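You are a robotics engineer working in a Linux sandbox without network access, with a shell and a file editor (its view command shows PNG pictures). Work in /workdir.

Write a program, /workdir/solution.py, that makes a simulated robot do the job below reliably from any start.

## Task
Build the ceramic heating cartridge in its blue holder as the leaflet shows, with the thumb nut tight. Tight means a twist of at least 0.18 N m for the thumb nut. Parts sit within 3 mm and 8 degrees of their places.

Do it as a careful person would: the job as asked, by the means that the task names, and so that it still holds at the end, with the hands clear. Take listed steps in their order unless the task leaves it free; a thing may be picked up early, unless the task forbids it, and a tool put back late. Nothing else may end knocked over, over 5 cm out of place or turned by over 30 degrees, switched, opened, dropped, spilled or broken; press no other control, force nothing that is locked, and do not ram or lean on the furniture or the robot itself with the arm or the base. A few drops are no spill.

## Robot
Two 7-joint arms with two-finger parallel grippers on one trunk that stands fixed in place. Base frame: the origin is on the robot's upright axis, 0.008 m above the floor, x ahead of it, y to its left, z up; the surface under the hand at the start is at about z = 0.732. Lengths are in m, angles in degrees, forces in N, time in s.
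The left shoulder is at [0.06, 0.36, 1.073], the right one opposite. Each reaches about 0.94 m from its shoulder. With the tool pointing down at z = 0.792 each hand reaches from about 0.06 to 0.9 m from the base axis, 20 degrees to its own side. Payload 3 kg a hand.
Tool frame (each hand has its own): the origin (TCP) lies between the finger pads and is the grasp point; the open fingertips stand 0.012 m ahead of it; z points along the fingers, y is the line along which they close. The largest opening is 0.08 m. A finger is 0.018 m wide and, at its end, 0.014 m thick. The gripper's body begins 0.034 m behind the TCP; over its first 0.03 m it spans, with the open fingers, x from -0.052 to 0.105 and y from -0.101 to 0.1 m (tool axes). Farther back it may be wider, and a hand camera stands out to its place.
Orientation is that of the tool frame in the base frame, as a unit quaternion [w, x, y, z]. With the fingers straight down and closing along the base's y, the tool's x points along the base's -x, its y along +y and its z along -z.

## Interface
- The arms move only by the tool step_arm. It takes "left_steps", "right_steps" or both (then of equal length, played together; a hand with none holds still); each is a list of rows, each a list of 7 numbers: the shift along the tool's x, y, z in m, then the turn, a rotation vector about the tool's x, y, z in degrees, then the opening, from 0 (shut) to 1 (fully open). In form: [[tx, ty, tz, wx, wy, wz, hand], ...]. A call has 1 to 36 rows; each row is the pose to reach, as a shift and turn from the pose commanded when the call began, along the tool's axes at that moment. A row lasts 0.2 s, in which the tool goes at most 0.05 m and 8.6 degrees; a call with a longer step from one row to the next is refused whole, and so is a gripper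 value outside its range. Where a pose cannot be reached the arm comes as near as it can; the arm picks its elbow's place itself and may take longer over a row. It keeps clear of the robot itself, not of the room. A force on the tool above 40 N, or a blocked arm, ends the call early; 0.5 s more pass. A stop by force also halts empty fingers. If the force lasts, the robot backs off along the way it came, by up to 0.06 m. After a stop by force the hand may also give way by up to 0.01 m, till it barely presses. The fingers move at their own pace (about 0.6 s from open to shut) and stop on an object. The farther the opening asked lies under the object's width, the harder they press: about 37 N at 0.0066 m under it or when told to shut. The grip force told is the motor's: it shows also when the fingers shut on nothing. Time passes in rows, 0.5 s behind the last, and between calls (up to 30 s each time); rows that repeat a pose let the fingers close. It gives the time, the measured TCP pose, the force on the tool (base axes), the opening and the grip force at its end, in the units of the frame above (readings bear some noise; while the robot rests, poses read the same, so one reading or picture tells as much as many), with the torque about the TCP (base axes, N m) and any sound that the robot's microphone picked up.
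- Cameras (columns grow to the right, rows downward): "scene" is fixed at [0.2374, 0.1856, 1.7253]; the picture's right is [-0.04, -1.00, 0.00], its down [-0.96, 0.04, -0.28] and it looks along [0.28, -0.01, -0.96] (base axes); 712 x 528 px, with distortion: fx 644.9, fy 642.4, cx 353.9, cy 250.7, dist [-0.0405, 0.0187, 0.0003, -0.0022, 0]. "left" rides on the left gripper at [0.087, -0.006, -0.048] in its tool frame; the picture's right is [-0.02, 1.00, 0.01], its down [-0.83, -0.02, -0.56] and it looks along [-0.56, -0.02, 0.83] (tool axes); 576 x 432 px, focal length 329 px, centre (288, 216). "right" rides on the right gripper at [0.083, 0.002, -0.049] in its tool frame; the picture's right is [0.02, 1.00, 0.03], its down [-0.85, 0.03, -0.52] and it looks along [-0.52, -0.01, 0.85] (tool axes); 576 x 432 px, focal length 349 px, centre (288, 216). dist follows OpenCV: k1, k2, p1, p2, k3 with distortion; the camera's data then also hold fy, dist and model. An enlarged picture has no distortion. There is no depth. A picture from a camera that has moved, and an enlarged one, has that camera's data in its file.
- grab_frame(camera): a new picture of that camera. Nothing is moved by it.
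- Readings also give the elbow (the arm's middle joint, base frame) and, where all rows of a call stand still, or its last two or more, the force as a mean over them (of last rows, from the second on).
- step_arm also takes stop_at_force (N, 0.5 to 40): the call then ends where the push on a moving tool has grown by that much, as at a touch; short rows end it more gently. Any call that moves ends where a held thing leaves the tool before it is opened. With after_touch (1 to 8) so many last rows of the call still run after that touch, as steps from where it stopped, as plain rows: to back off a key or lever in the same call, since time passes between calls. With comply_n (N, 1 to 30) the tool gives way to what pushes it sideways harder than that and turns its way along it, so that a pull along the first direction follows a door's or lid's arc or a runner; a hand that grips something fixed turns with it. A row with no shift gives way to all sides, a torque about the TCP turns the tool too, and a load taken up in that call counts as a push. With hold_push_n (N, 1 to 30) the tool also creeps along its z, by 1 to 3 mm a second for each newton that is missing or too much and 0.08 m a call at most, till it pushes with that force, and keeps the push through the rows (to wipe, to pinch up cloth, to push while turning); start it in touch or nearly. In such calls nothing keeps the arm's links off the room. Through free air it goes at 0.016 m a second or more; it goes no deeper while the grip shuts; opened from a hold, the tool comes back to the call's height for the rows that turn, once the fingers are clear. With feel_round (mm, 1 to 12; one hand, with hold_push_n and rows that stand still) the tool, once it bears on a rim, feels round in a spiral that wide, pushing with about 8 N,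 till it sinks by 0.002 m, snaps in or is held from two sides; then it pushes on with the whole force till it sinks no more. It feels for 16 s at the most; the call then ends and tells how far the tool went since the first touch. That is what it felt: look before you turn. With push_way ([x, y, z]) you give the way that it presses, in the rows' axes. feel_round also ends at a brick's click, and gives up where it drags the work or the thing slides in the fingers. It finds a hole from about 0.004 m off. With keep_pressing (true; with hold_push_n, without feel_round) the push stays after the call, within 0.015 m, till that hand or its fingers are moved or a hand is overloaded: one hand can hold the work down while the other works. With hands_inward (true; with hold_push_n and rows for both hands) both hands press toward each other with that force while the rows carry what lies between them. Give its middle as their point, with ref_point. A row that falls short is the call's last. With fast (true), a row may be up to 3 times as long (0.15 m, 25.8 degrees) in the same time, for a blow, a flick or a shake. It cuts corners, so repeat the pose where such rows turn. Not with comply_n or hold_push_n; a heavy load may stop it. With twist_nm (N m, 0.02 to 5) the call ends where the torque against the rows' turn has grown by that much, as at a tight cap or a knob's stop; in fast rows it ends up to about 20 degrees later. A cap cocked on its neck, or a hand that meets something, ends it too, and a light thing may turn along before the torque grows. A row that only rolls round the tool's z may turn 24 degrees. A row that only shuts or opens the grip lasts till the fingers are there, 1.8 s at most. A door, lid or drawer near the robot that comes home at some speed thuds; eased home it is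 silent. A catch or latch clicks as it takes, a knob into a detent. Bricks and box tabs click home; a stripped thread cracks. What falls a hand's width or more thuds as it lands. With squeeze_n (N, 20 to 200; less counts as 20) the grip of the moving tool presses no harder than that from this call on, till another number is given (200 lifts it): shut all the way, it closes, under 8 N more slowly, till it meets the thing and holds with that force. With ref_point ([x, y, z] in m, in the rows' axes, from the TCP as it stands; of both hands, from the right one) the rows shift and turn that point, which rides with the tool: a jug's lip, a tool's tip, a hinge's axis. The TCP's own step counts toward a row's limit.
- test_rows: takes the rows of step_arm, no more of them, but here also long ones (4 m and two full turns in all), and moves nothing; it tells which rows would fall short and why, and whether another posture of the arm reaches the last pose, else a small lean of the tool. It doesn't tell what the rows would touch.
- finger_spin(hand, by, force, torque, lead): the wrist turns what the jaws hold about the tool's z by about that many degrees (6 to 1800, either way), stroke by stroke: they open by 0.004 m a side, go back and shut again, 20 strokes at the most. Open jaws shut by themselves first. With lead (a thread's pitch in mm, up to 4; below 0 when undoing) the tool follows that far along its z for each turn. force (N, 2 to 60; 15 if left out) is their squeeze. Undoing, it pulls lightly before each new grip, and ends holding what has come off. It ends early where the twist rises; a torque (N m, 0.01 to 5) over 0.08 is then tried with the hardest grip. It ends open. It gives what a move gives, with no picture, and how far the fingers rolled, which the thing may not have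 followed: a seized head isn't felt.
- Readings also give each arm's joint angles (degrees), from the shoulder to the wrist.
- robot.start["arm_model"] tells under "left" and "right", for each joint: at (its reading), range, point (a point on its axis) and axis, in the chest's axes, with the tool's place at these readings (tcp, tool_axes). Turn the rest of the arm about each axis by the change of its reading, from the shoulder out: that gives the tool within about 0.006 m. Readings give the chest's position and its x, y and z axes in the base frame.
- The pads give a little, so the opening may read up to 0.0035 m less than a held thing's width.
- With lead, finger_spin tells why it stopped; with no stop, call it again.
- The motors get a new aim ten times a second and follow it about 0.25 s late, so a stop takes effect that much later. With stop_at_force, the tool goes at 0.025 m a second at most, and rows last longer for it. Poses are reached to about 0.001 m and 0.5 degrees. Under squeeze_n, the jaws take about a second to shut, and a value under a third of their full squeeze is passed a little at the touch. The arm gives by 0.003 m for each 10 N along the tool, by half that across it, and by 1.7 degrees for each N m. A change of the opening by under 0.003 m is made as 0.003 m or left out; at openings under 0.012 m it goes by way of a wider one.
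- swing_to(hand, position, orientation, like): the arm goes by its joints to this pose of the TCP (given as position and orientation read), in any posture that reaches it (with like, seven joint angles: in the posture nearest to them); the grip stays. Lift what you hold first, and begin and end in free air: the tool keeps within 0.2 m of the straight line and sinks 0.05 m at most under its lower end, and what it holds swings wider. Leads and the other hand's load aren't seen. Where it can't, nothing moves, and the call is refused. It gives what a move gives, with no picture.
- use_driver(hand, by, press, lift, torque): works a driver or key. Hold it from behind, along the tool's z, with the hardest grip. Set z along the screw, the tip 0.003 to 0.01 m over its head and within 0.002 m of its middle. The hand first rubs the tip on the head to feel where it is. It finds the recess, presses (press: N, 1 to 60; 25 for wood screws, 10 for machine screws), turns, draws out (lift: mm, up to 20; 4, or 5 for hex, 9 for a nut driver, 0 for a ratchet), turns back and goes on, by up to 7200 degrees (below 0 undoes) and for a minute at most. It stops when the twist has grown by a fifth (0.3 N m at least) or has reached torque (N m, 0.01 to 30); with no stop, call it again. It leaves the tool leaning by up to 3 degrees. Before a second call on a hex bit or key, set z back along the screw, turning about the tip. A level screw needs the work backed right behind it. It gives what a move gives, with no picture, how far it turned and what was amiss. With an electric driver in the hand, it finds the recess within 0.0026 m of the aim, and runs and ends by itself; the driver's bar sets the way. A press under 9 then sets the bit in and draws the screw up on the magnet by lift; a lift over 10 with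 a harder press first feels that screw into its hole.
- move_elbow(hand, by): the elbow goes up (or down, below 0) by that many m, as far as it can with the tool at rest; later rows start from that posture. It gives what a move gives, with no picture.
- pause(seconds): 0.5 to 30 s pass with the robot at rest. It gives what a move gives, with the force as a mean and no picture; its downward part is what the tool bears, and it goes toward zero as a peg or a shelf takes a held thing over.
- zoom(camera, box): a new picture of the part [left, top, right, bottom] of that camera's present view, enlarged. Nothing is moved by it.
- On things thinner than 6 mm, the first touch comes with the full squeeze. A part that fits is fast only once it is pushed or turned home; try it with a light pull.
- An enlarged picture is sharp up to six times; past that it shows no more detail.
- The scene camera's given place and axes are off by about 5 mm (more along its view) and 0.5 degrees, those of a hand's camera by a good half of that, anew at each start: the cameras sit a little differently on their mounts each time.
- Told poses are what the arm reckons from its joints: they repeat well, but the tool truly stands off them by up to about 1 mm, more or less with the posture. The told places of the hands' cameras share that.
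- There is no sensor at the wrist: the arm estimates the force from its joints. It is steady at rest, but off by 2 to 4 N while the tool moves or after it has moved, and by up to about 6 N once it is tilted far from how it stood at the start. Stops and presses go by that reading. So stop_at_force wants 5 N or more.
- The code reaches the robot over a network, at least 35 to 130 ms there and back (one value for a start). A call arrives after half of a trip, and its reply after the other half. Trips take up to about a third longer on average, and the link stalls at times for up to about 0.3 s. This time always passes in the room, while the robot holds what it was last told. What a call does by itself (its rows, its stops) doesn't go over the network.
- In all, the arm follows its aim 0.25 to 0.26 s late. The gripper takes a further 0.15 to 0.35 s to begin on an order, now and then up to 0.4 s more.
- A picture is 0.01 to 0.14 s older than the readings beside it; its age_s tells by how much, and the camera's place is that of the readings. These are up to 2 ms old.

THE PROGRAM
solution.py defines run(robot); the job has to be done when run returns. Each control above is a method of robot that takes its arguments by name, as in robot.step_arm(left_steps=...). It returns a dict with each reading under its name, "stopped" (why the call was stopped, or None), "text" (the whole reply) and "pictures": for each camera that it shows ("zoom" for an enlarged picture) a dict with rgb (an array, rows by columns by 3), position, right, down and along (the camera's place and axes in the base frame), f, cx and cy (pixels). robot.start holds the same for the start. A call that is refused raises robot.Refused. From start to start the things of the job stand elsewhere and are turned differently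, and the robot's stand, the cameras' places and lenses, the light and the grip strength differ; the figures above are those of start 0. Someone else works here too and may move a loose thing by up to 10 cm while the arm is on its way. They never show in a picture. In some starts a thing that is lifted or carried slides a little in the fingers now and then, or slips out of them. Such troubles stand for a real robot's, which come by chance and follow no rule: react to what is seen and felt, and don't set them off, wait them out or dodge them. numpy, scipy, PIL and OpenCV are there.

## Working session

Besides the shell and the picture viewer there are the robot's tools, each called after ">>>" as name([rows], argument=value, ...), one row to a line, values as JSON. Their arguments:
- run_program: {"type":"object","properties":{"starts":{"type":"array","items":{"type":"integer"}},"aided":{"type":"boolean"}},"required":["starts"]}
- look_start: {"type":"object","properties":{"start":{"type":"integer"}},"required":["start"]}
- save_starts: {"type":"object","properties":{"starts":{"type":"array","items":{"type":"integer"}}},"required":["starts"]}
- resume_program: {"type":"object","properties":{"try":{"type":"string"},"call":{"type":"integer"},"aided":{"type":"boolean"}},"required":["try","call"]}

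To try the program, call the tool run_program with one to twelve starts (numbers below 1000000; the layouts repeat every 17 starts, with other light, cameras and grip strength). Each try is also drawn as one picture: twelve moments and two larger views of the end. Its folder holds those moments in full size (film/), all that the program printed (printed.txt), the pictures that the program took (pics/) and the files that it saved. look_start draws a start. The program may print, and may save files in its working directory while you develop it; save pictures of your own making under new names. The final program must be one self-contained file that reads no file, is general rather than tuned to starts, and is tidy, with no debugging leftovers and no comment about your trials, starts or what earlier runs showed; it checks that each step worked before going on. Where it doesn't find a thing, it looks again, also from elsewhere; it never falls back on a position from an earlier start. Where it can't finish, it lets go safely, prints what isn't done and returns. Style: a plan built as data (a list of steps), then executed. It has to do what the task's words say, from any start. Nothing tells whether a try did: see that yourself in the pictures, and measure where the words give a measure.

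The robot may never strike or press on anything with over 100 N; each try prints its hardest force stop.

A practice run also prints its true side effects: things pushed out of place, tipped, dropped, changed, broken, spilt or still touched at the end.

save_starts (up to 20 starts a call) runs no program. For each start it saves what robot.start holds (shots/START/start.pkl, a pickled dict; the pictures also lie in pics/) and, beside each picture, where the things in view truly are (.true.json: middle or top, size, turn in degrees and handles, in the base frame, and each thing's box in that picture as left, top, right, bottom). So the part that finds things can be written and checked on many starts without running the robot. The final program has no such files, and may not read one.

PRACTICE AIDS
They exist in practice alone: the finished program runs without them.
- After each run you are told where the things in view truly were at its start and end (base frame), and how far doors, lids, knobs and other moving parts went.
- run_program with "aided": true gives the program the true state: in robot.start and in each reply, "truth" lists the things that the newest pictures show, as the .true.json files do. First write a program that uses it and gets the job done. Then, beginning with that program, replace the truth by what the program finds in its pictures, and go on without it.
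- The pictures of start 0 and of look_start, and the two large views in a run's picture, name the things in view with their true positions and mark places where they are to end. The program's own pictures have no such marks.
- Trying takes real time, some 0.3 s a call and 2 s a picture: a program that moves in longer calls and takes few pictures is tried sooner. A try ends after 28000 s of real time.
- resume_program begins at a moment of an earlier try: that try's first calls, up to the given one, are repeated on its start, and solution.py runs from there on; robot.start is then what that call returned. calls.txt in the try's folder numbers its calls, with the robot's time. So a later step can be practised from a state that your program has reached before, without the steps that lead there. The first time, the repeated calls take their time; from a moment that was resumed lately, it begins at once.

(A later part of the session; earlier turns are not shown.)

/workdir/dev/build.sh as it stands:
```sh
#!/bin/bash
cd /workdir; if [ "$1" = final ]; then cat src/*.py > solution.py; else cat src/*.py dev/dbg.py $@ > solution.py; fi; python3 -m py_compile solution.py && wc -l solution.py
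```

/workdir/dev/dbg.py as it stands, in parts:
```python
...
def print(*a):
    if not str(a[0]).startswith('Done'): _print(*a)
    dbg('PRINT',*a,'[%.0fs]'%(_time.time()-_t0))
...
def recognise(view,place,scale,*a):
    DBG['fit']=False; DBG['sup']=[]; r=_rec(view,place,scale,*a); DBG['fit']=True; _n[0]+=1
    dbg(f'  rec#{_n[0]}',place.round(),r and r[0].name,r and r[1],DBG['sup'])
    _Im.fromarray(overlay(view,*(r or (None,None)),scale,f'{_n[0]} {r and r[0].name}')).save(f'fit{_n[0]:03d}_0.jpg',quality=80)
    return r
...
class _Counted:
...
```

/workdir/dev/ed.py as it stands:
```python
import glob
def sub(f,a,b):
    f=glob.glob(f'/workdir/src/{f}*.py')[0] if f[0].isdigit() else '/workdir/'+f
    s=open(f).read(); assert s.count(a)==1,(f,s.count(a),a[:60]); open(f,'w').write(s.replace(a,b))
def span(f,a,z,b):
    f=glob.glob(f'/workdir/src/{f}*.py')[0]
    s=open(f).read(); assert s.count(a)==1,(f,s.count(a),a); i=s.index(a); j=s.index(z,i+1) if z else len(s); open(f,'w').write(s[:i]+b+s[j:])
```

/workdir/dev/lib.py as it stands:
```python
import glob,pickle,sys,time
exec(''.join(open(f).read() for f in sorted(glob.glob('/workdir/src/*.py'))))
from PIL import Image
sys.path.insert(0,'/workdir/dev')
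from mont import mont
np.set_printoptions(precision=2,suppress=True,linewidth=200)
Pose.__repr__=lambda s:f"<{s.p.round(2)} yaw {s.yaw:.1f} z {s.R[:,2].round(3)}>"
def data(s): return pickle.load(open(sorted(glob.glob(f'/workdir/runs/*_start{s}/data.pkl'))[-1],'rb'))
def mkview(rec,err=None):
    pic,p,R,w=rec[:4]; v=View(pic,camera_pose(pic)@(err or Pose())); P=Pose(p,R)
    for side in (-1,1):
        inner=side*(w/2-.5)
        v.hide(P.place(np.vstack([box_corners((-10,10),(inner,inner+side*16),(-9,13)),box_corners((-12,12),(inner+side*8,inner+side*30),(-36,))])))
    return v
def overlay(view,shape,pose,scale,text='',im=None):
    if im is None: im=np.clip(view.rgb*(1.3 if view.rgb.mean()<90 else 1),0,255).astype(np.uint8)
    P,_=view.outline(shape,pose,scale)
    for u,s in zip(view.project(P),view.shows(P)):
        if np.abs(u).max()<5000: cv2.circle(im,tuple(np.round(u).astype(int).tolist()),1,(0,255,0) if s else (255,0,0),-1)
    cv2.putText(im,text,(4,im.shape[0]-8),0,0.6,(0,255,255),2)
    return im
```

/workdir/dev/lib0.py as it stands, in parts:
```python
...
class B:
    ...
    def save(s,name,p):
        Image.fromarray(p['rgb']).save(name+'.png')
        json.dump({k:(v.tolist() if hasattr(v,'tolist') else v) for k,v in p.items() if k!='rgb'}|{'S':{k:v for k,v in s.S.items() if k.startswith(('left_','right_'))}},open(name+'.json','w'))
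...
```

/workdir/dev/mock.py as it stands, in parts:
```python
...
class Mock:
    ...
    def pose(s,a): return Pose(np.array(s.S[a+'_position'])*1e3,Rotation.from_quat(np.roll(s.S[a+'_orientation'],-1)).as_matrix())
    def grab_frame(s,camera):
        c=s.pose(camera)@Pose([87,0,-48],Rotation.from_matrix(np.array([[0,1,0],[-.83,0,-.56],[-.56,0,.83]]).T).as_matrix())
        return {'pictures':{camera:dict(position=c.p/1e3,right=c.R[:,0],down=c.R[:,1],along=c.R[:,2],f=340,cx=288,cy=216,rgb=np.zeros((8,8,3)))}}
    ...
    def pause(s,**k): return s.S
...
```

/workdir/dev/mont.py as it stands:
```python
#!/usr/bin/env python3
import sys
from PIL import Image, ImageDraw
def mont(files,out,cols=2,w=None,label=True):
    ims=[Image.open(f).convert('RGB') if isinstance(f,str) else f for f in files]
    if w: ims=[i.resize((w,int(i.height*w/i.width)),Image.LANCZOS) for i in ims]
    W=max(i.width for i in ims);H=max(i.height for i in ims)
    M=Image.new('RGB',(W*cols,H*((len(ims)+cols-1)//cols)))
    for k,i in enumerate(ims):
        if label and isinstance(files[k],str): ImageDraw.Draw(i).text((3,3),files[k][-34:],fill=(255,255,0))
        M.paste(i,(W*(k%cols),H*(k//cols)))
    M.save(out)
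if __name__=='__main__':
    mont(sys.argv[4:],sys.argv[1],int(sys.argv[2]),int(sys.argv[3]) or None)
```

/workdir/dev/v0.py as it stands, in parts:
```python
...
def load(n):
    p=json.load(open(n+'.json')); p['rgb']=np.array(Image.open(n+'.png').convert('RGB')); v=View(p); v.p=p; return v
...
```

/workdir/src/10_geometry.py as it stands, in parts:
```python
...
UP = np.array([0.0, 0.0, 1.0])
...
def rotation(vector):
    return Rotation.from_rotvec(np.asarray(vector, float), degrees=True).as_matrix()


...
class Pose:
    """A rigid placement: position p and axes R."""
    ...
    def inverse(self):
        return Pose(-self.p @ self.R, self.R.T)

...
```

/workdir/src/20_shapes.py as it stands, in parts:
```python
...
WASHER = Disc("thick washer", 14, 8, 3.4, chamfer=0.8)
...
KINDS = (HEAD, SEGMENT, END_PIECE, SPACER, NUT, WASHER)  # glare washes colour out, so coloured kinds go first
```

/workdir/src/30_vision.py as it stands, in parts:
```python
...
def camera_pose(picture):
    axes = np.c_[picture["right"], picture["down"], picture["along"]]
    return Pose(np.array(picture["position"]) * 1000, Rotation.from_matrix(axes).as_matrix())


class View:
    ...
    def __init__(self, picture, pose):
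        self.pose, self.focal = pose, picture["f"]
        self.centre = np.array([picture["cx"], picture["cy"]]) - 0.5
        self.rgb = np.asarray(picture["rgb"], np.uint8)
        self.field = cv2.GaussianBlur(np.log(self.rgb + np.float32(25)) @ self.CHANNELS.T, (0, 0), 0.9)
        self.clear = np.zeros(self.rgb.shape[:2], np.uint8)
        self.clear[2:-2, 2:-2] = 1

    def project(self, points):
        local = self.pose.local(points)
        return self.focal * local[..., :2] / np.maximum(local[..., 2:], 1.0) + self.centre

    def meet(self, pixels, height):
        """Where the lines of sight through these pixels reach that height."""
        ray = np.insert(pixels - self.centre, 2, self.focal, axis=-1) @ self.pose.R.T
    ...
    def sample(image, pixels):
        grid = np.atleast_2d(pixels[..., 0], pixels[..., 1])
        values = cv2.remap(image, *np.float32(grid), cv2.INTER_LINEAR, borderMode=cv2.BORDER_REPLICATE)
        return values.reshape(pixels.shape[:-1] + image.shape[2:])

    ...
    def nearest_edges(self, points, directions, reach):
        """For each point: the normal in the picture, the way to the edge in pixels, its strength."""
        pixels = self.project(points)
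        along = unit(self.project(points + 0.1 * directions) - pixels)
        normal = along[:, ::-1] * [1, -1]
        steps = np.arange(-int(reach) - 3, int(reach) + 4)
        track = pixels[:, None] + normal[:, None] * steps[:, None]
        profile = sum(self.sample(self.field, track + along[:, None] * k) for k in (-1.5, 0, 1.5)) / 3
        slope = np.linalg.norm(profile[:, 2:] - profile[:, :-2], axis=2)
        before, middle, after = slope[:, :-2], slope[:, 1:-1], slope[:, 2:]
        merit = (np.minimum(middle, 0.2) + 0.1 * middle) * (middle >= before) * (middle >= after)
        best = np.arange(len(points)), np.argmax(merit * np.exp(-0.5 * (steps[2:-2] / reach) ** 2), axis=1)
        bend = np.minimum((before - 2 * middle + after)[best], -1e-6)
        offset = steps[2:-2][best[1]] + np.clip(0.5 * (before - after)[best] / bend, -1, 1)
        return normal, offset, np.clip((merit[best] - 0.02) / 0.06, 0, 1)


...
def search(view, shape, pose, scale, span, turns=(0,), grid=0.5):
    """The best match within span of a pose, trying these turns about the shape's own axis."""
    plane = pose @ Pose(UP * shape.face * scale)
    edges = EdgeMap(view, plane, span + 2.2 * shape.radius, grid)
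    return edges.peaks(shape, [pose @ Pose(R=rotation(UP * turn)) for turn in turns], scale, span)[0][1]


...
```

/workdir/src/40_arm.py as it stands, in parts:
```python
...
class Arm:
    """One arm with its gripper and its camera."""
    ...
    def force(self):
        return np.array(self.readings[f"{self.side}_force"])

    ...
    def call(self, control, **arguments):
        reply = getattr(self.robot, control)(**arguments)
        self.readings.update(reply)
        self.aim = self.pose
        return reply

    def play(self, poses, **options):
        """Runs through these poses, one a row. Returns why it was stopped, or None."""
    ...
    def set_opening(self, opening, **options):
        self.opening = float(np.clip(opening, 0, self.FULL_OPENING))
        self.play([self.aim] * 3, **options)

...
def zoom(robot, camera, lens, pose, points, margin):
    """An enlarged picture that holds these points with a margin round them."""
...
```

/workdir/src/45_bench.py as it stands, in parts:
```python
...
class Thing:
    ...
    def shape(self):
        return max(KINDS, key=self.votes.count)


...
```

View /tmp/m.png

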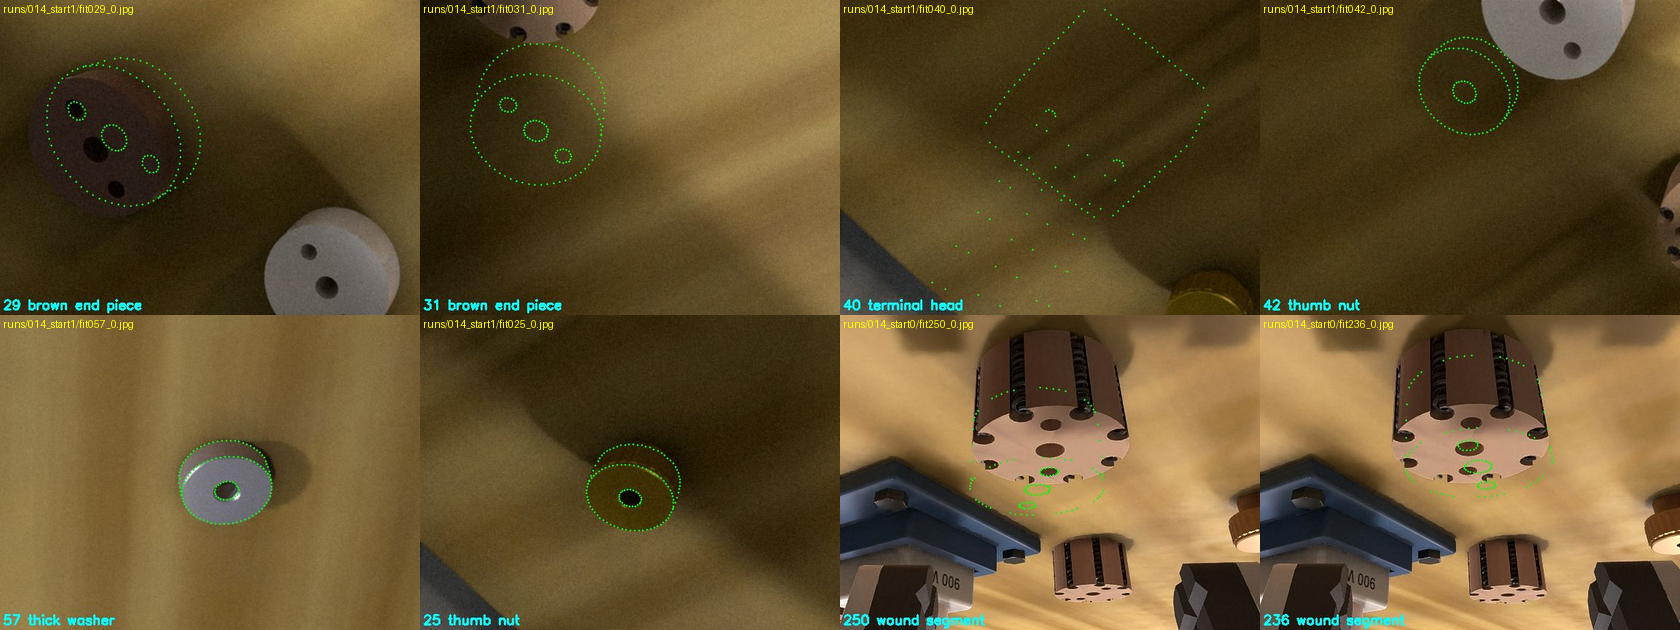

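```bash
cd /workdir && for r in 014_start0 014_start1 014_start16; do echo $r $(ls runs/$r/pics/*zoom.png | wc -l) $(grep -c zoom runs/$r/calls.txt) $(grep -c "rec#" runs/$r/log.txt); done; head -c 700 runs/014_start1/pics/026_zoom.json; echo; head -30 runs/014_start1/calls.txt | cut -c1-150; df -h /workdir | tail -1; du -sh runs; cat dev/t3.py
```

```text
014_start0 312 312 247
014_start1 120 120 82
014_start16 222 222 132

1 0.1 s grab_frame
2 0.2 s grab_frame
3 4.4 s step_arm
4 5.6 s step_arm
5 8.1 s step_arm
6 8.2 s grab_frame
7 14.4 s step_arm
8 14.5 s grab_frame
9 16.9 s step_arm
10 17.0 s grab_frame
11 19.4 s step_arm
12 19.5 s grab_frame
13 21.0 s swing_to
14 23.4 s step_arm
15 23.5 s grab_frame
16 25.9 s step_arm
17 26.0 s grab_frame
18 28.3 s step_arm
19 28.4 s grab_frame
20 30.8 s step_arm
21 30.9 s grab_frame
22 34.7 s step_arm
23 34.8 s zoom
24 37.1 s step_arm
25 37.2 s zoom
26 39.2 s step_arm
27 39.3 s zoom
28 41.3 s step_arm
29 41.4 s zoom
30 44.4 s step_arm
/dev/vda        252G  3.6G   78G   5% /
1.9G	runs

def run(robot):
    S=dict(robot.start); L=Arm(robot,'left',S); Rr=Arm(robot,'right',S)
    D={'wide':[],'zoom':[], 'start':{k:v for k,v in robot.start.items() if k!='pictures'}}
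    T={}
    def note(r):
        for t in r['truth']: T[(t['name'],round(t['centre'][0],2),round(t['centre'][1],2))]=t
    note(robot.start)
    Rr.move(Rr.pose.at_height(1100)); Rr.move(Pose([380,-440,1100],tool_axes(0)))
    L.move(L.pose.at_height(1060)); y0=L.pose.p[1]
    ys=np.linspace(y0-60,-100,7)
    for k,(y,lean) in enumerate([(y,0) for y in ys]+[(y,28) for y in ys[::-2]]):
        L.move(Pose([560-40*(k%2)-lean*2,y,1060],tool_axes(0,lean)))
        r=robot.grab_frame(camera='left'); note(r)
        D['wide'].append((r['pictures']['left'],L.pose.p,L.pose.R,L.width))
        if k in (0,3,6,8,10):
            for t in r['truth']:
                if t['name'].split()[0] in('white','wound','brown','thick','thumb','terminal') and abs(t['centre'][1]*1e3-y)<200:
                    p=np.array([t['centre'][0]*1e3,t['centre'][1]*1e3,t['foot_top_z'][0]*1e3+15])
                    D['zoom'].append((zoom(robot,'left',L.lens,L.pose@L.mount,p,45),L.pose.p,L.pose.R,L.width,t))
    D['truth']=list(T.values()); D['end']=dict(S); D['end'].pop('pictures',0)
    _pk.dump(D,open('data.pkl','wb'))
    K=Linkage(robot.start['arm_model']['left'],Pose(np.array(S['chest position'])*1e3),'left')
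    L.move(Pose([560,150,1050],tool_axes(-90,20)))
    for d in (20,-20):
        q=L.joints[None]+[d,0,-d,0,0,0,0]; q,ok=K.follow(q,L.pose.p[None],L.pose.R[None]); dbg('want',q)
        L.call('swing_to',hand='left',position=S['left_position'],orientation=S['left_orientation'],like=q[0].tolist())
    try: L.call('move_elbow',hand='left',by=0.2)
    except Exception as e: dbg('refused',e)head: cannot open 'runs/014_start1/pics/026_zoom.json' for reading: No such file or directory
```

```bash
cd /workdir && f=$(ls runs/014_start1/pics/*zoom.json | head -1); cat $f; cat > dev/mkset.py <<'E'
exec(open('/workdir/dev/lib.py').read())
import re,json
TR={'014_start0':"terminal head 581 374;white spacer 455 36;white spacer 549 -19;wound segment 642 276;wound segment 456 297;wound segment 594 135;wound segment 675 63;brown end piece 417 139;thick washer 763 -13;thumb nut 679 159",
'014_start1':"terminal head 487 299;white spacer 526 437;white spacer 652 352;wound segment 445 10;wound segment 585 115;wound segment 445 420;wound segment 631 146;brown end piece 588 486;thick washer 708 16;thumb nut 356 538;white spacer 471.5 127.5",
'014_start16':"terminal head 775 106;white spacer 636 204;white spacer 402 5;wound segment 600 -57;wound segment 523 101;wound segment 799 -183;wound segment 457 150;brown end piece 723 26;thick washer 507 -144;thumb nut 582 336"}
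out=[]
for r,tr in TR.items():
    T=[(' '.join(t.split()[:-2]),np.array(t.split()[-2:],float)) for t in tr.split(';')]
    d=f'/workdir/runs/{r}/'; S=pickle.load(open(d+'state.pkl','rb'))
    Z=sorted(glob.glob(d+'pics/*zoom.png'))
    def sig(f):
        a=cv2.resize(cv2.imread(f)[:400,:,2],(48,32),interpolation=cv2.INTER_AREA).astype(float).ravel(); return (a-a.mean())/a.std()
    SG=np.array([sig(f) for f in Z]); err={'l':Pose(),'r':Pose()}; last=-1
    for l in open(d+'log.txt'):
        if l.startswith('#'): side=l.split()[2]; w=float(re.search(r'w=([-\d.]+)',l)[1])
        if 'CALIBRATE' in l:
            a=[np.array(x.split(','),float) for x in re.findall(r'array\(\[(.*?)\]',l)]; err[side]=Pose(a[0],rotation(a[1]))
            if side=='l': scale=float(re.search(r'float64\((.*?)\)',l)[1]); H=float(re.search(r'<\[(.*?)\]',l)[1].split()[2])
        if 'rec#' in l:
            n=int(re.search(r'rec#(\d+)',l)[1]); p=np.array(re.search(r'\[(.*?)\]',l)[1].split(),float); p[2]=H
            c=SG@sig(d+f'fit{n:03d}_0.jpg')/SG.shape[1]; c[:last+1]=0; k=np.argmax(c>c.max()-.002); last=k
            J=json.load(open(Z[k][:-3]+'json')); J['rgb']=np.array(Image.open(Z[k]).convert('RGB'))
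            tool=camera_pose(J)@Pose(*S['mount'][side=='r'][0]).inverse()
            out.append(dict(id=f'{r}#{n}',rec=(J,tool.p,tool.R,w),err=(err[side].p,err[side].R),place=p,scale=scale,truth=T))
pickle.dump(out,open('/tmp/recset.pkl','wb')); print(len(out))
E
python3 dev/mkset.py; cat dev/m4.py | head -70
```

```text
{"position": [0.525, 0.2622, 1.1321], "right": [-0.9305, 0.3664, 0.0045], "down": [0.3085, 0.7769, 0.5489], "along": [0.1976, 0.5121, -0.8359], "f": 858.5, "cx": 373.2, "cy": 497.7, "age_s": 0.053}461
from m2 import *
s=1.005; Z=731.5
def line(a,b,n):
    a=np.array(a,float);b=np.array(b,float);t=(np.arange(n)+.5)[:,None]/n
    return a+t*(b-a),np.tile((b-a)/np.linalg.norm(b-a),(n,1))
def rbox(hx,hy,z0,z1,r,eye,n=14):
    out=[]; c=np.array([0,0,(z0+z1)/2]); h=np.array([hx,hy,(z1-z0)/2])-r; I=np.eye(3)
    for k in range(3):
        i,j=(k+1)%3,(k+2)%3
        for si in(-1,1):
            for sj in(-1,1):
                mid=c+si*h[i]*I[i]+sj*h[j]*I[j]; nn=np.cross(I[k],eye-mid); nn/=np.linalg.norm(nn)
                if nn[i]*si<0: nn=-nn
                ok=nn[j]*sj>0
                out.append((*line(mid+r*nn-h[k]*I[k],mid+r*nn+h[k]*I[k],n if k<2 else 3),ok))
    return out
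def holder(D,eye):
    hx,hy,t,r,bx,by,bz,br,ro,rz,ri,rf,zf=D
    out=rbox(hx,hy,0,t,r,eye)
    for sx in(-1,1):
        for sy in(-1,1):
            a=np.radians(30+60*np.arange(7)); H=np.c_[sx*bx+br*np.cos(a),sy*by+br*np.sin(a),bz+0*a]
            out+=[(*line(H[k],H[k+1],3),True) for k in range(6)]
    for q,z in((ri,rz),(rf,zf)):
        C=np.array([[q,q,z],[-q,q,z],[-q,-q,z],[q,-q,z],[q,q,z]])
        for k in range(4):
            mid=(C[k]+C[k+1])/2; near=(eye-mid)[:2]@mid[:2]>0
            out.append((*line(C[k],C[k+1],14),z>10 or not near))
    out+=[(P,T,ok and P[:,2].min()>12) for P,T,ok in rbox(ro,ro,0,rz,r,eye)]
    return out
def bar(x,z0,z1,r,eye,n):
    nn=np.cross(UP,eye-[x,0,0]); nn/=np.linalg.norm(nn)
    return [(*line([x,0,z0]+k*r*nn,[x,0,z1]+k*r*nn,n),True) for k in(-1,1)]
def block(D,eye):
    h,z,r,rr,rp,e=D
    out=rbox(h,h,0,z,r,eye)+bar(0,40,70,rr,eye,8)+bar(e,30,70,rp,eye,8)+bar(-e,30,70,rp,eye,8)
    a=np.arctan2(eye[1],eye[0])+np.linspace(-1.2,1.2,9)
    return out+[(*ring([x,0,z],rp,a=a),True) for x in(e,-e)]
def fit(name,f,p,yaw,D):
    V=[load(d+f'{name}{k}') for k in range(4)]
    for v in V: v.mount(m)
    y=np.r_[p[:2],yaw,D,np.zeros(12)]; n=len(D); y0=y.copy()
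    def pts(y,k,mask=None):
        R=rv(UP*np.radians(y[2])); p=np.r_[y[:2],Z]+y[3+n+3*k:6+n+3*k]
        L=f(y[3:3+n],R.T@(V[k].c-p)/s)
        mask=mask or [l[2] for l in L]; L=[l for l,q in zip(L,mask) if q]
        return p+s*np.vstack([l[0] for l in L])@R.T,np.vstack([l[1] for l in L])@R.T,mask
    for reach in(2,1.5,1.2,1,.8,.6,.4,.3):
        O=[]
        for k in range(4):
            P,T,mk=pts(y,k); O.append((*edges(V[k],P,T,reach),mk))
        r=least_squares(lambda y:np.concatenate([w*((V[k].proj(pts(y,k,mk)[0])-q)*nn).sum(1) for k,(q,nn,w,mk) in enumerate(O)]+[y[-12:]*20,(y-y0)[3:3+n]*.3]),y,loss="soft_l1",f_scale=.5,max_nfev=15); y=r.x
    print(name,y[:3].round(2),y[3:3+n].round(2),y[-12:].round(2),np.median(abs(r.fun)))
    ims=[]
    for k in range(4):
        im=V[k].rgb.copy()
        for u in V[k].proj(pts(y,k)[0]): cv2.circle(im,tuple(np.round(u).astype(int).tolist()),1,(255,0,0),-1)
        ims.append(im)
    return np.hstack(ims[:3])
A=fit('holder',holder,[538.6,213.4],92.2,[50,39,6,1.5,40.5,30,10,6.2,29,18,23,23,6])
B=fit('holder',holder,[538.6,213.4],92.2,[50.5,39.5,6,1.5,40.5,30,10,6.2,29,20,23,23,6])
Image.fromarray(np.vstack([A,B])).save('/tmp/a.png')
```

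```bash
cd /workdir && cat > dev/evrec.py <<'E'
exec(open('/workdir/dev/lib.py').read())
cv2.setNumThreads(1)
from multiprocessing import Pool
import os,collections
SET=pickle.load(open('/tmp/recset.pkl','rb'))
if not os.path.exists('/tmp/recset2.pkl'):
    OUT=pickle.load(open('/tmp/out.pkl','rb')); o=[]; rng=np.random.default_rng(0)
    print(OUT[10])
    for s in range(10,27):
        D=data(s); T=[(t['name'],np.array(t['centre'][:2])*1e3) for t in D['truth']]
        for k,z in enumerate(D['zoom']):
            if z[4]['name'].split()[0] in('wound','white') and k%3: continue
            p=np.r_[np.array(z[4]['centre'][:2])*1e3+rng.uniform(-8,8,2),OUT[s][0][2]]
            o.append(dict(id=f'd{s}#{k}',rec=z[:4],err=OUT[s][3:5],place=p,scale=OUT[s][2],truth=T))
    pickle.dump(o,open('/tmp/recset2.pkl','wb'))
SET+=pickle.load(open('/tmp/recset2.pkl','rb'))
def one(i):
    c=SET[i]; v=mkview(c['rec'],Pose(*c['err'])); sup=[]; G=globals()
    def f(*a): r=FIT(*a); sup.append(round(r[1],2)); return r
    G['fit']=f; r=recognise(v,c['place'],c['scale']); G['fit']=FIT
    want=[n for n,p in c['truth'] if np.abs(p-c['place'][:2]).max()<18]
    if r:
        n,p=min(c['truth'],key=lambda t:np.hypot(*(t[1]-r[1].p[:2]))); e=np.hypot(*(p-r[1].p[:2]))
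        res='ok' if n==r[0].name and e<6 else 'phantom' if e>15 else 'wrong'
    else: res='miss' if want else 'none'
    if res not in('ok','none'): Image.fromarray(overlay(v,*(r or (WASHER,Pose(c['place']))),c['scale'],f"{res} {r and r[0].name} {c['id']}")).save(f'/tmp/ev/{i:04d}.jpg')
    return res,c['id'],r and r[0].name,want,sup
FIT=fit
if __name__=='__main__':
    os.system('rm -rf /tmp/ev; mkdir /tmp/ev')
    with Pool(2) as P: R=P.map(one,range(len(SET)),8)
    print(collections.Counter(r[0] for r in R))
    for k in KINDS: print(k.name,np.percentile([max(r[4]) for r in R if r[0]=='ok' and r[2]==k.name],[0,3,10,50]))
    print('none',np.percentile([max(r[4]) for r in R if r[0] in('none','phantom')],[50,90,97,100]))
    for r in [r for r in R if r[0] not in('ok','none')][:int(sys.argv[1])]: print(*r)
E
time OMP_NUM_THREADS=1 python3 dev/evrec.py 0
```

```text
(array([508.63, 223.36, 751.31]), array([[-0.1, -1. , -0. ],
       [ 1. , -0.1,  0. ],
       [-0. , -0. ,  1. ]]), np.float64(1.0704000000000002), np.float64(348.0), array([[717.74, 146.22, 753.31,   5.  ],
       [721.21, 146.05, 759.36,   5.  ],
       [725.2 , 145.84, 766.31,   5.  ],
       ...,
       [813.99, 298.13, 923.03,  12.  ],
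       [816.01, 303.61, 924.44,  12.  ],
       [835.75, 300.44, 932.23,  12.  ]], shape=(447, 4)))multiprocessing.pool.RemoteTraceback: 
"""
Traceback (most recent call last):
  File "/workdir/dev/evrec.py", line 18, in one
    c=SET[i]; v=mkview(c['rec'],Pose(*c['err'])); sup=[]; G=globals()
                ~~~~~~^^^^^^^^^^^^^^^^^^^^^^^^^^
  File "<string>", line 10, in mkview
  File "<string>", line 78, in __matmul__
  File "<string>", line 84, in place
ValueError: matmul: Input operand 0 does not have enough dimensions (has 0, gufunc core with signature (n?,k),(k,m?)->(n?,m?) requires 1)
"""

The above exception was the direct cause of the following exception:

Traceback (most recent call last):
  File "/workdir/dev/evrec.py", line 31, in <module>
    with Pool(2) as P: R=P.map(one,range(len(SET)),8)
                         ~~~~~^^^^^^^^^^^^^^^^^^^^^^^
ValueError: matmul: Input operand 0 does not have enough dimensions (has 0, gufunc core with signature (n?,k),(k,m?)->(n?,m?) requires 1)

real	0m50.442s
user	1m35.356s
sys	0m2.370s
```

```bash
cd /workdir && sed -i 's/err=OUT\[s\]\[3:5\]/err=()/; /print(OUT\[10\])/d; s/and e<6 else/and e<9 else/' dev/evrec.py && rm /tmp/recset2.pkl && time OMP_NUM_THREADS=1 python3 dev/evrec.py 0
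python3 - <<'E'
import sys; sys.path.insert(0,'/workdir/dev')
from ed import *
sub('30','''        self.clear[2:-2, 2:-2] = 1
''','''        self.clear[2:-2, 2:-2] = 1

    @functools.cached_property
    def grain(self):
        """How steep the field gets from noise alone, which is worst in the dark."""
        ripple = np.linalg.norm(cv2.Sobel(self.field, -1, 1, 1), axis=2)
        return np.float32(cv2.medianBlur(np.uint8(np.minimum(ripple * 2000, 255)), 31)) / 2000
''')
sub('30','''        return normal, offset, np.clip((merit[best] - 0.02) / 0.06, 0, 1)''','''        floor = np.maximum(GG * self.sample(self.grain, pixels), 0.02)
        return normal, offset, np.clip((merit[best] - floor) / 0.06, 0, 1)''')
open('/workdir/src/99_tmp.py','w').write("\nimport os\nGG=float(os.environ.get('GG',2))\n")
E
for g in 1.5 2.2; do GG=$g OMP_NUM_THREADS=1 python3 dev/evrec.py 0; done
```

```text
Counter({'ok': 368, 'none': 270, 'miss': 52, 'phantom': 27, 'wrong': 24})
terminal head [0.58 0.59 0.65 0.83]
wound segment [0.55 0.67 0.73 0.85]
brown end piece [0.51 0.74 0.79 0.97]
white spacer [0.64 0.77 0.92 0.98]
thumb nut [0.58 0.64 0.66 0.76]
thick washer [0.53 0.57 0.59 0.66]
none [0.28 0.45 0.54 0.86]
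Counter({'ok': 368, 'none': 290, 'miss': 52, 'wrong': 23, 'phantom': 8})
terminal head [0.54 0.59 0.65 0.82]
wound segment [0.54 0.66 0.7  0.84]
brown end piece [0.73 0.76 0.8  0.97]
white spacer [0.64 0.77 0.92 0.98]
thumb nut [0.57 0.59 0.66 0.75]
thick washer [0.51 0.58 0.59 0.66]
none [0.25 0.38 0.45 0.86]
Counter({'ok': 368, 'none': 294, 'miss': 53, 'wrong': 22, 'phantom': 4})
terminal head [0.54 0.59 0.63 0.82]
wound segment [0.56 0.63 0.69 0.83]
brown end piece [0.73 0.75 0.8  0.97]
white spacer [0.65 0.77 0.91 0.98]
thumb nut [0.52 0.58 0.65 0.75]
thick washer [0.5  0.57 0.59 0.66]
none [0.23 0.38 0.43 0.85]
real	1m15.481s
user	2m24.681s
sys	0m2.995s
```

```bash
cd /workdir && ls /tmp/ev | wc -l; python3 dev/mont.py /tmp/m.png 10 200 /tmp/ev/*.jpg
```

```text
79
```

View /tmp/m.png

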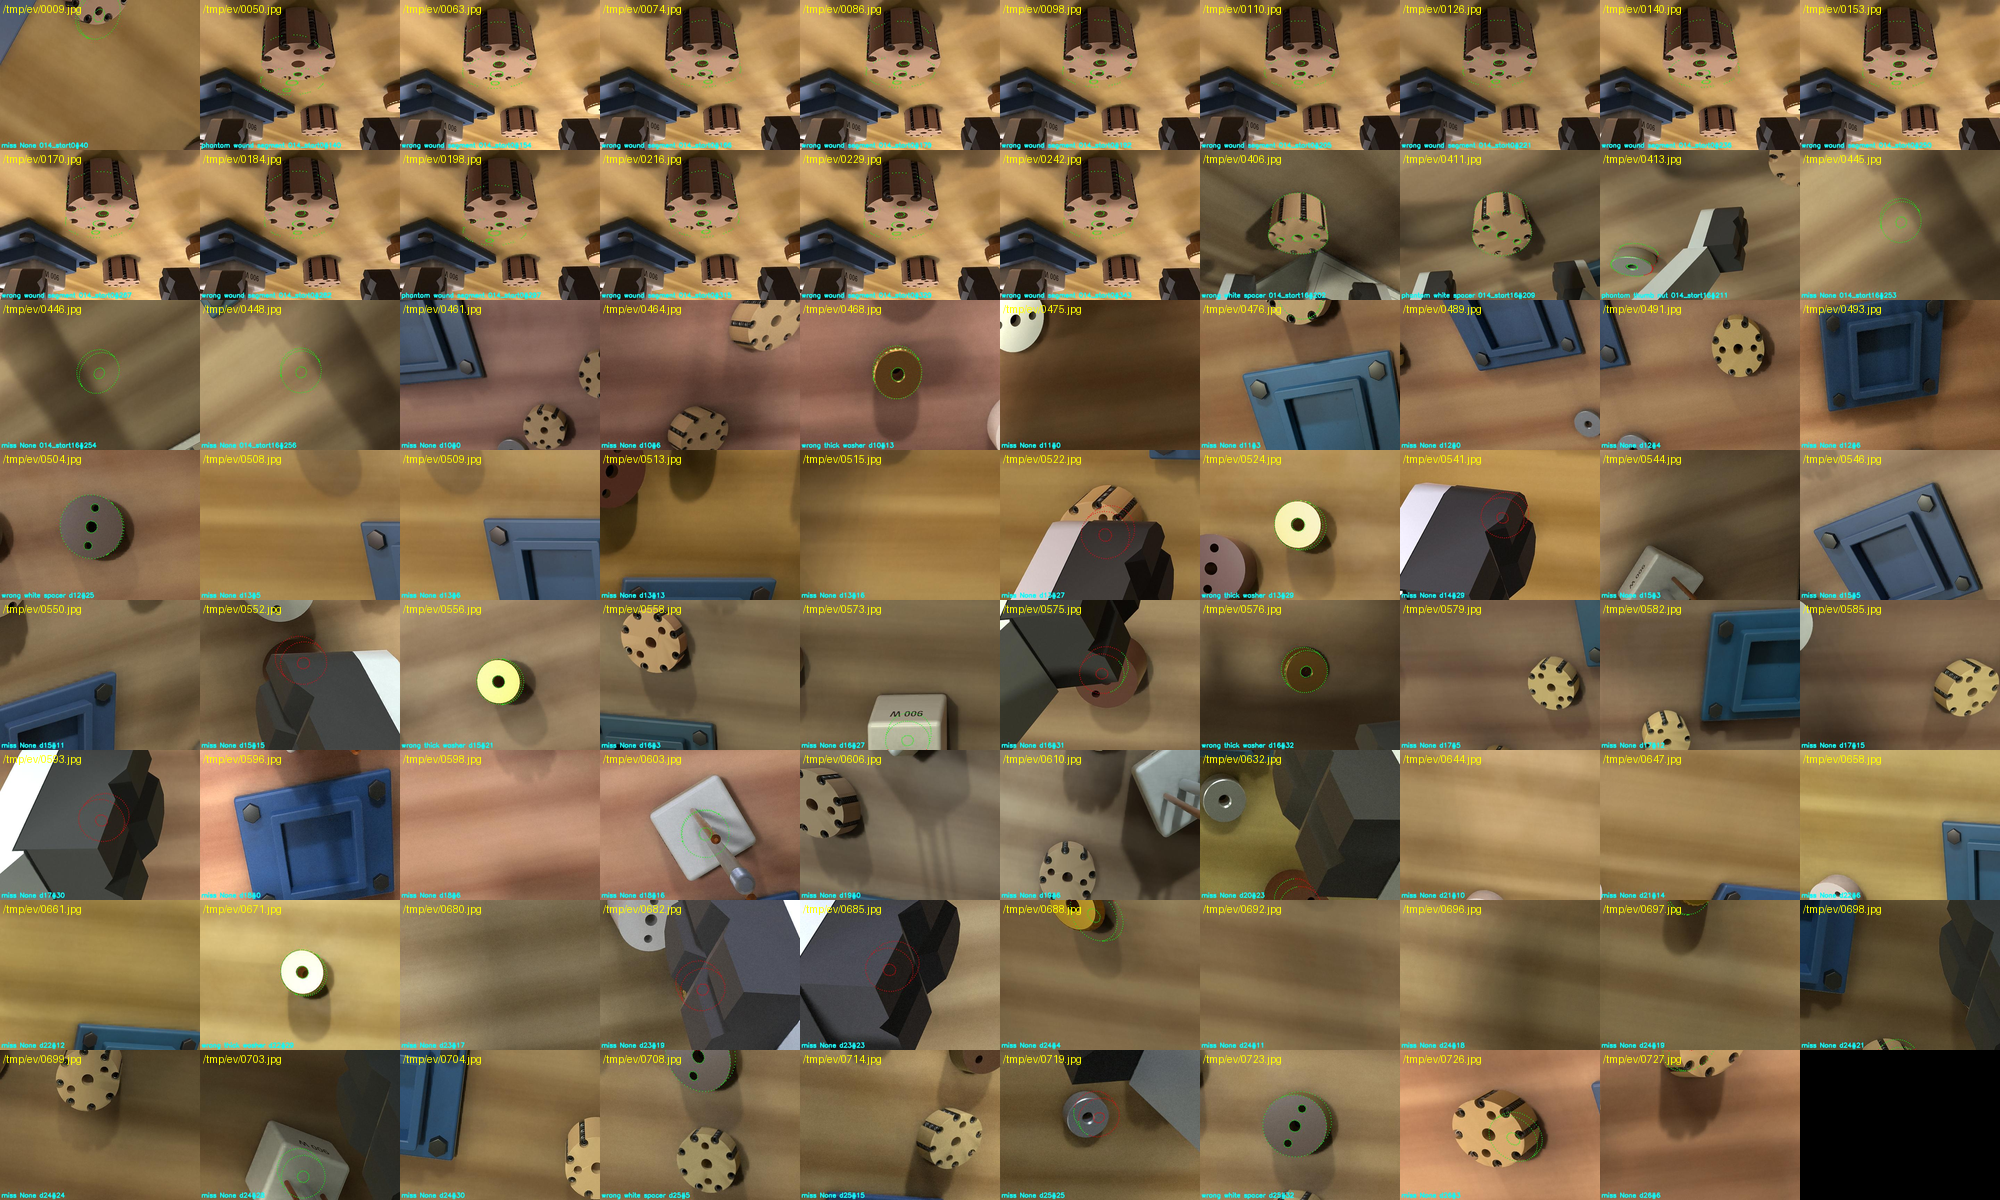

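```bash
cd /workdir && rm src/99_tmp.py && sed -i 's/GG \* self.sample/2.2 * self.sample/' src/30_vision.py && grep -n "finger_spin" runs/014_start16/calls.txt; cat > dev/t4.py <<'E'

def run(robot):
    S=dict(robot.start); R=_Counted(robot); L=Arm(R,'left',S)
    def tr():
        r=robot.grab_frame(camera='left'); return [(t['name'][:6],t['yaw'],t['centre'][2]) for t in r['truth'] if t['name'][:3] in('thu','ter','thi','bro')]
    print([t for t in robot.grab_frame(camera='left')['truth'] if t['name'][:3]=='thu'])
    print(S['left_moment'],tr())
    L.set_opening(0); print(S['left_moment'],L.width,L.force,tr())
    for k in range(10):
        st=L.play([L.aim@Pose(R=rotation(UP*a)) for a in (1,2,2,2)],twist_nm=0.2)
        print(round(L.pose.yaw,1),S['left_moment'],st and st[:60],tr())
        if abs(S['left_moment'][2])>0.42: break
E
dev/build.sh dev/t4.py
```

```text
459:459 606.8 s finger_spin
460:460 663.2 s finger_spin
1670 solution.py
```

>>> resume_program(try="014_start16", call=461, aided=true)

```text
start 16: the program ran to its end; ended at 679 s after 25 calls; force stops 0; side effects: cart nut is still touched; picture: runs/015_start16/film.png
truly, at the start (base frame, m): terminal head middle [0.775, 0.106, 0.834], turned 85.0 degrees; white spacer middle [0.636, 0.204, 0.746], turned -118.0 degrees; white spacer middle [0.402, 0.005, 0.746], turned 81.0 degrees; wound segment middle [0.6, -0.057, 0.746], turned 14.0 degrees; wound segment middle [0.523, 0.101, 0.746], turned 127.0 degrees; wound segment middle [0.799, -0.183, 0.746], turned -45.0 degrees; wound segment middle [0.457, 0.15, 0.746], turned -34.0 degrees; brown end piece middle [0.723, 0.026, 0.745], turned 140.0 degrees; thick washer middle [0.507, -0.144, 0.74], turned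 65.0 degrees; thumb nut middle [0.582, 0.336, 0.745], turned 164.0 degrees; copper short element middle [0.771, -0.385, 0.803], turned -98.0 degrees
truly, at the end (base frame, m): terminal head middle [0.615, 0.073, 0.842], turned 80.0 degrees; white spacer middle [0.615, 0.073, 0.782], turned -100.0 degrees; white spacer middle [0.615, 0.073, 0.803], turned 80.0 degrees; wound segment middle [0.615, 0.073, 0.846], turned 80.0 degrees; wound segment middle [0.615, 0.073, 0.825], turned 79.0 degrees; wound segment middle [0.616, 0.072, 0.889], turned 79.0 degrees; wound segment middle [0.616, 0.073, 0.868], turned -100.0 degrees; brown end piece middle [0.616, 0.073, 0.909], turned 80.0 degrees; thick washer middle [0.616, 0.073, 0.922], turned 69.0 degrees; thumb nut middle [0.615, 0.073, 0.935], turned 128.0 degrees; round cover middle [0.653, -0.57, 0.905], turned -98.0 degrees; cartridge leaflet middle [0.939, 0.034, 0.859], turned -98.0 degrees; small boiler middle [0.664, -0.571, 0.813], turned -98.0 degrees; copper short element middle [0.771, -0.385, 0.803], turned -98.0 degrees
[{'name': 'thumb nut', 'centre': [0.615, 0.073, 0.935], 'size': [0.026, 0.024, 0.018], 'yaw': 135.0, 'tilt': 0, 'foot_top_z': [0.926, 0.943]}]
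[0.34, 0.16, -0.08] [('termin', 81.0, 0.842), ('brown ', 80.0, 0.909), ('thick ', 70.0, 0.922), ('thumb ', 135.0, 0.935)]
[0.34, 0.15, -0.07] 24.1 [ 0.2 -2.2  1.7] [('termin', 81.0, 0.842), ('brown ', 80.0, 0.909), ('thick ', 70.0, 0.922), ('thumb ', 135.0, 0.935)]
-118.5 [0.3, 0.08, -0.16] stopped in row 3 (left hand): the torque grew by the amount  [('termin', 80.0, 0.842), ('brown ', 79.0, 0.909), ('thick ', 69.0, 0.922), ('thumb ', 134.0, 0.935)]
-119.1 [0.26, 0.0, -0.19] stopped in row 3 (left hand): the torque grew by the amount  [('termin', 80.0, 0.842), ('brown ', 79.0, 0.909), ('thick ', 69.0, 0.922), ('thumb ', 133.0, 0.935)]
-119.6 [0.43, -0.01, -0.09] stopped in row 3 (left hand): the torque grew by the amount  [('termin', 80.0, 0.842), ('brown ', 80.0, 0.909), ('thick ', 70.0, 0.922), ('thumb ', 133.0, 0.935)]
-120.8 [0.25, -0.23, -0.09] stopped in row 3 (left hand): the torque grew by the amount  [('termin', 80.0, 0.842), ('brown ', 79.0, 0.909), ('thick ', 69.0, 0.922), ('thumb ', 132.0, 0.935)]
-121.2 [0.25, -0.13, -0.06] stopped in row 3 (left hand): the torque grew by the amount  [('termin', 80.0, 0.842), ('brown ', 80.0, 0.909), ('thick ', 70.0, 0.922), ('thumb ', 131.0, 0.935)]
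-122.5 [0.25, -0.05, -0.06] stopped in row 4 (left hand): the torque grew by the amount  [('termin', 80.0, 0.842), ('brown ', 79.0, 0.909), ('thick ', 69.0, 0.922), ('thumb ', 130.0, 0.935)]
-123.0 [0.15, -0.1, -0.04] stopped in row 2 (left hand): the torque grew by the amount  [('termin', 80.0, 0.842), ('brown ', 79.0, 0.909), ('thick ', 69.0, 0.922), ('thumb ', 130.0, 0.935)]
-123.4 [0.23, -0.05, -0.1] stopped in row 3 (left hand): the torque grew by the amount  [('termin', 80.0, 0.842), ('brown ', 80.0, 0.909), ('thick ', 70.0, 0.922), ('thumb ', 129.0, 0.935)]
-124.7 [0.26, 0.05, -0.04] stopped in row 4 (left hand): the torque grew by the amount  [('termin', 80.0, 0.842), ('brown ', 79.0, 0.909), ('thick ', 69.0, 0.922), ('thumb ', 128.0, 0.935)]
-125.1 [0.24, 0.04, -0.09] stopped in row 2 (left hand): the torque grew by the amount  [('termin', 80.0, 0.842), ('brown ', 80.0, 0.909), ('thick ', 69.0, 0.922), ('thumb ', 128.0, 0.935)]
```

```bash
cd /workdir && cat > dev/t4.py <<'E'

def run(robot):
    S=dict(robot.start); R=_Counted(robot); L=Arm(R,'left',S)
    def tr():
        r=robot.grab_frame(camera='left'); return [int(t['yaw']) for t in r['truth'] if t['name'][:3] in('thu','ter')]
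    L.set_opening(0); print(S['left_moment'],L.width,L.force,S['left_finger_force'],tr())
    for d in [-5]*2+[-10]*4+[10]*4+[5]*10+[10]*4:
        r=L.call('step_arm',left_steps=[[0,0,0,0,0,float(a),0] for a in (d/3,d*2/3,d,d,d)])
        print(round(L.pose.yaw),S['left_moment'][2],r['stopped'] or '',*tr(),[l for l in r['text'].split('\n') if 'heard' in l] or '')
        if abs(S['left_moment'][2])>1.0: break
E
dev/build.sh dev/t4.py
```

```text
1668 solution.py
```

>>> resume_program(try="014_start16", call=461, aided=true)

```text
start 16: the program ran to its end; ended at 708 s after 51 calls; force stops 0; side effects: cart nut is still touched; picture: runs/016_start16/film.png
truly, at the start (base frame, m): terminal head middle [0.775, 0.106, 0.834], turned 85.0 degrees; white spacer middle [0.636, 0.204, 0.746], turned -118.0 degrees; white spacer middle [0.402, 0.005, 0.746], turned 81.0 degrees; wound segment middle [0.6, -0.057, 0.746], turned 14.0 degrees; wound segment middle [0.523, 0.101, 0.746], turned 127.0 degrees; wound segment middle [0.799, -0.183, 0.746], turned -45.0 degrees; wound segment middle [0.457, 0.15, 0.746], turned -34.0 degrees; brown end piece middle [0.723, 0.026, 0.745], turned 140.0 degrees; thick washer middle [0.507, -0.144, 0.74], turned 65.0 degrees; thumb nut middle [0.582, 0.336, 0.745], turned 164.0 degrees; copper short element middle [0.771, -0.385, 0.803], turned -98.0 degrees
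truly, at the end (base frame, m): terminal head middle [0.615, 0.073, 0.842], turned 80.0 degrees; white spacer middle [0.615, 0.073, 0.782], turned -101.0 degrees; white spacer middle [0.615, 0.073, 0.803], turned 79.0 degrees; wound segment middle [0.615, 0.074, 0.846], turned 79.0 degrees; wound segment middle [0.615, 0.073, 0.825], turned 78.0 degrees; wound segment middle [0.616, 0.073, 0.889], turned 78.0 degrees; wound segment middle [0.616, 0.073, 0.868], turned -101.0 degrees; brown end piece middle [0.616, 0.074, 0.909], turned 79.0 degrees; thick washer middle [0.616, 0.073, 0.922], turned 69.0 degrees; thumb nut middle [0.615, 0.073, 0.934], turned 79.0 degrees; round cover middle [0.653, -0.57, 0.905], turned -98.0 degrees; cartridge leaflet middle [0.939, 0.034, 0.859], turned -98.0 degrees; small boiler middle [0.664, -0.571, 0.813], turned -98.0 degrees; copper short element middle [0.771, -0.385, 0.803], turned -98.0 degrees
[0.33, 0.15, -0.08] 24.1 [ 0.1 -2.1  1.6] 20.3 [81, 135]
-113 -0.12  84 139 
-107 -0.21  84 144 
-97 -0.13  84 155 
-87 -0.08  84 164 
-77 -0.17  84 174 
-67 -0.17  84 -175 
-77 -0.01  80 175 
-87 0.17  80 165 
-97 0.14  80 155 
-107 0.06  80 145 
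-112 0.17  80 141 
-117 0.11  80 136 
-122 0.25  80 131 
-127 0.2  80 126 
-132 0.18  80 121 
-136 0.25  80 116 
-142 0.13  80 111 
-147 0.13  80 106 
-152 0.22  80 101 
-157 0.27  80 96 
-167 0.26  80 87 
-177 0.13  80 79 
173 0.11  80 79 
163 0.04  80 79
```

```bash
cd /workdir && cat > dev/t4.py <<'E'

def run(robot):
    S=dict(robot.start); R=_Counted(robot); L=Arm(R,'left',S)
    def tr():
        r=robot.grab_frame(camera='left'); return [int(t['yaw']) for t in r['truth'] if t['name'][:3] in('thu','ter')]
    def go(ds,op):
        for d in ds:
            r=L.call('step_arm',left_steps=[[0,0,0,0,0,float(a),op] for a in (d/3,d*2/3,d,d,d)])
            m=[S['left_moment'][2]]+[L.call('pause',seconds=1)['left_moment'][2] for _ in range(2)]
            print(round(L.pose.yaw),*m,'|',*L.force[:2],'|',*(tr() if not op else []),[l for l in r['text'].split('\n') if 'heard' in l] or '')
    go([-10]*3+[10]*6+[-10]*3,.5)
    L.set_opening(0,squeeze_n=200); print(S['left_moment'],L.width,L.force,S['left_finger_force'],tr())
    go([-15]*6+[15]*6+[10]*9,0)
    print(robot.pause(seconds=1)['text'])
E
dev/build.sh dev/t4.py
```

```text
1672 solution.py
```

>>> resume_program(try="014_start16", call=461, aided=true)

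```text
start 16: the program ran to its end; ended at 830 s after 124 calls; force stops 0; side effects: cart nut is still touched; picture: runs/017_start16/film.png
truly, at the start (base frame, m): terminal head middle [0.775, 0.106, 0.834], turned 85.0 degrees; white spacer middle [0.636, 0.204, 0.746], turned -118.0 degrees; white spacer middle [0.402, 0.005, 0.746], turned 81.0 degrees; wound segment middle [0.6, -0.057, 0.746], turned 14.0 degrees; wound segment middle [0.523, 0.101, 0.746], turned 127.0 degrees; wound segment middle [0.799, -0.183, 0.746], turned -45.0 degrees; wound segment middle [0.457, 0.15, 0.746], turned -34.0 degrees; brown end piece middle [0.723, 0.026, 0.745], turned 140.0 degrees; thick washer middle [0.507, -0.144, 0.74], turned 65.0 degrees; thumb nut middle [0.582, 0.336, 0.745], turned 164.0 degrees; copper short element middle [0.771, -0.385, 0.803], turned -98.0 degrees
truly, at the end (base frame, m): terminal head middle [0.615, 0.073, 0.842], turned 80.0 degrees; white spacer middle [0.615, 0.073, 0.782], turned -101.0 degrees; white spacer middle [0.615, 0.073, 0.803], turned 79.0 degrees; wound segment middle [0.615, 0.074, 0.846], turned 80.0 degrees; wound segment middle [0.615, 0.073, 0.825], turned 78.0 degrees; wound segment middle [0.616, 0.073, 0.889], turned 79.0 degrees; wound segment middle [0.616, 0.073, 0.868], turned -101.0 degrees; brown end piece middle [0.616, 0.074, 0.909], turned 79.0 degrees; thick washer middle [0.616, 0.073, 0.922], turned 69.0 degrees; thumb nut middle [0.615, 0.073, 0.934], turned 86.0 degrees; round cover middle [0.653, -0.57, 0.905], turned -98.0 degrees; cartridge leaflet middle [0.939, 0.034, 0.859], turned -98.0 degrees; small boiler middle [0.664, -0.571, 0.813], turned -98.0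 degrees; copper short element middle [0.771, -0.385, 0.803], turned -98.0 degrees
-107 -0.06 -0.05 -0.06 | -1.5 -3.1 | 
-97 -0.05 -0.04 -0.03 | -0.8 -3.2 | 
-87 0.02 0.03 0.04 | -0.9 -2.9 | 
-97 0.0 0.01 0.01 | -1.6 -1.5 | 
-107 0.04 0.04 0.04 | 1.0 -3.0 | 
-117 -0.05 -0.04 -0.04 | 0.3 -3.7 | 
-127 -0.11 -0.1 -0.11 | 0.5 -2.5 | 
-137 -0.07 -0.07 -0.07 | 0.2 -2.5 | 
-147 -0.04 -0.04 -0.04 | -0.5 -2.9 | 
-137 0.0 0.0 0.0 | -0.3 -2.5 | 
-127 0.03 0.03 0.03 | -0.8 -2.7 | 
-117 0.03 0.03 0.03 | -0.8 -1.7 | 
[0.23, -0.04, 0.06] 24.1 [-0.5 -2.   0.2] 20.0 [81, 135]
-102 -0.1 -0.06 -0.05 | 0.7 -2.6 | 84 150 
-88 -0.08 -0.06 -0.06 | -0.6 -2.0 | 84 164 
-72 -0.02 -0.02 -0.02 | 0.1 -1.7 | 84 180 
-57 -0.14 -0.11 -0.09 | -2.0 -1.8 | 84 -165 
-42 -0.08 -0.09 -0.1 | -1.6 -2.6 | 84 -150 
-27 -0.07 -0.05 -0.05 | -0.9 -2.7 | 84 -135 
-42 0.01 -0.01 -0.01 | 0.0 -2.6 | 81 -150 
-57 0.03 -0.01 -0.01 | 0.6 -4.0 | 80 -165 
-72 0.02 0.01 0.01 | 0.6 -2.4 | 80 180 
-87 0.06 0.01 0.02 | 0.7 -2.8 | 80 165 
-102 0.12 0.09 0.08 | 1.3 -2.8 | 80 150 
-117 0.05 0.0 -0.03 | 0.7 -2.0 | 80 135 
-127 0.04 -0.02 -0.04 | 0.6 -1.6 | 80 126 
-137 0.14 0.08 0.06 | 0.2 -1.7 | 80 116 
-147 0.11 0.02 -0.01 | 1.6 -2.2 | 80 106 
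-157 0.1 0.02 -0.01 | 0.2 -3.6 | 80 96 
-167 0.15 0.06 0.03 | 0.0 -2.6 | 80 87 
-177 0.02 -0.01 0.0 | -0.3 -1.9 | 80 87 
173 0.08 0.07 0.06 | 1.2 -2.0 | 80 86 
163 -0.01 0.0 0.01 | 0.6 -4.4 | 80 87 
153 -0.04 -0.1 -0.1 | -0.6 -4.4 | 80 86 
time_s: 829.6
left_position: [0.6157, 0.0734, 0.9414]
left_orientation: [0.002, 0.972, -0.234, 0.006]
left_force: [-0.5, -4.5, -0.6]
left_mean force: [-0.61, -4.47, -0.7]
left_moment: [0.36, 0.07, -0.12]
left_width: 0.0244
left_finger_force: 19.7
left_joint angles: [-9.2, 26.9, 39.7, 109.2, -21.8, 50.9, -165.8]
left_elbow: [0.265, 0.34, 1.3261]
right_position: [0.452, -0.4499, 1.092]
right_orientation: [0.0, -0.175, 0.984, -0.001]
right_force: [-0.5, 0.1, 1.3]
right_mean force: [-0.45, 0.06, 1.33]
right_moment: [0.1, -0.08, 0.12]
right_width: 0.0515
right_finger_force: 0.0
right_joint angles: [-9.6, -26.6, -3.0, 142.5, -1.6, 64.1, -31.8]
right_elbow: [-0.0082, -0.3529, 1.392]
chest position: [0.0, 0.0, 1.0728]
chest axes: [[1.0, 0.0, 0.0], [0.0, 1.0, 0.0], [0.0, 0.0, 1.0]]
```

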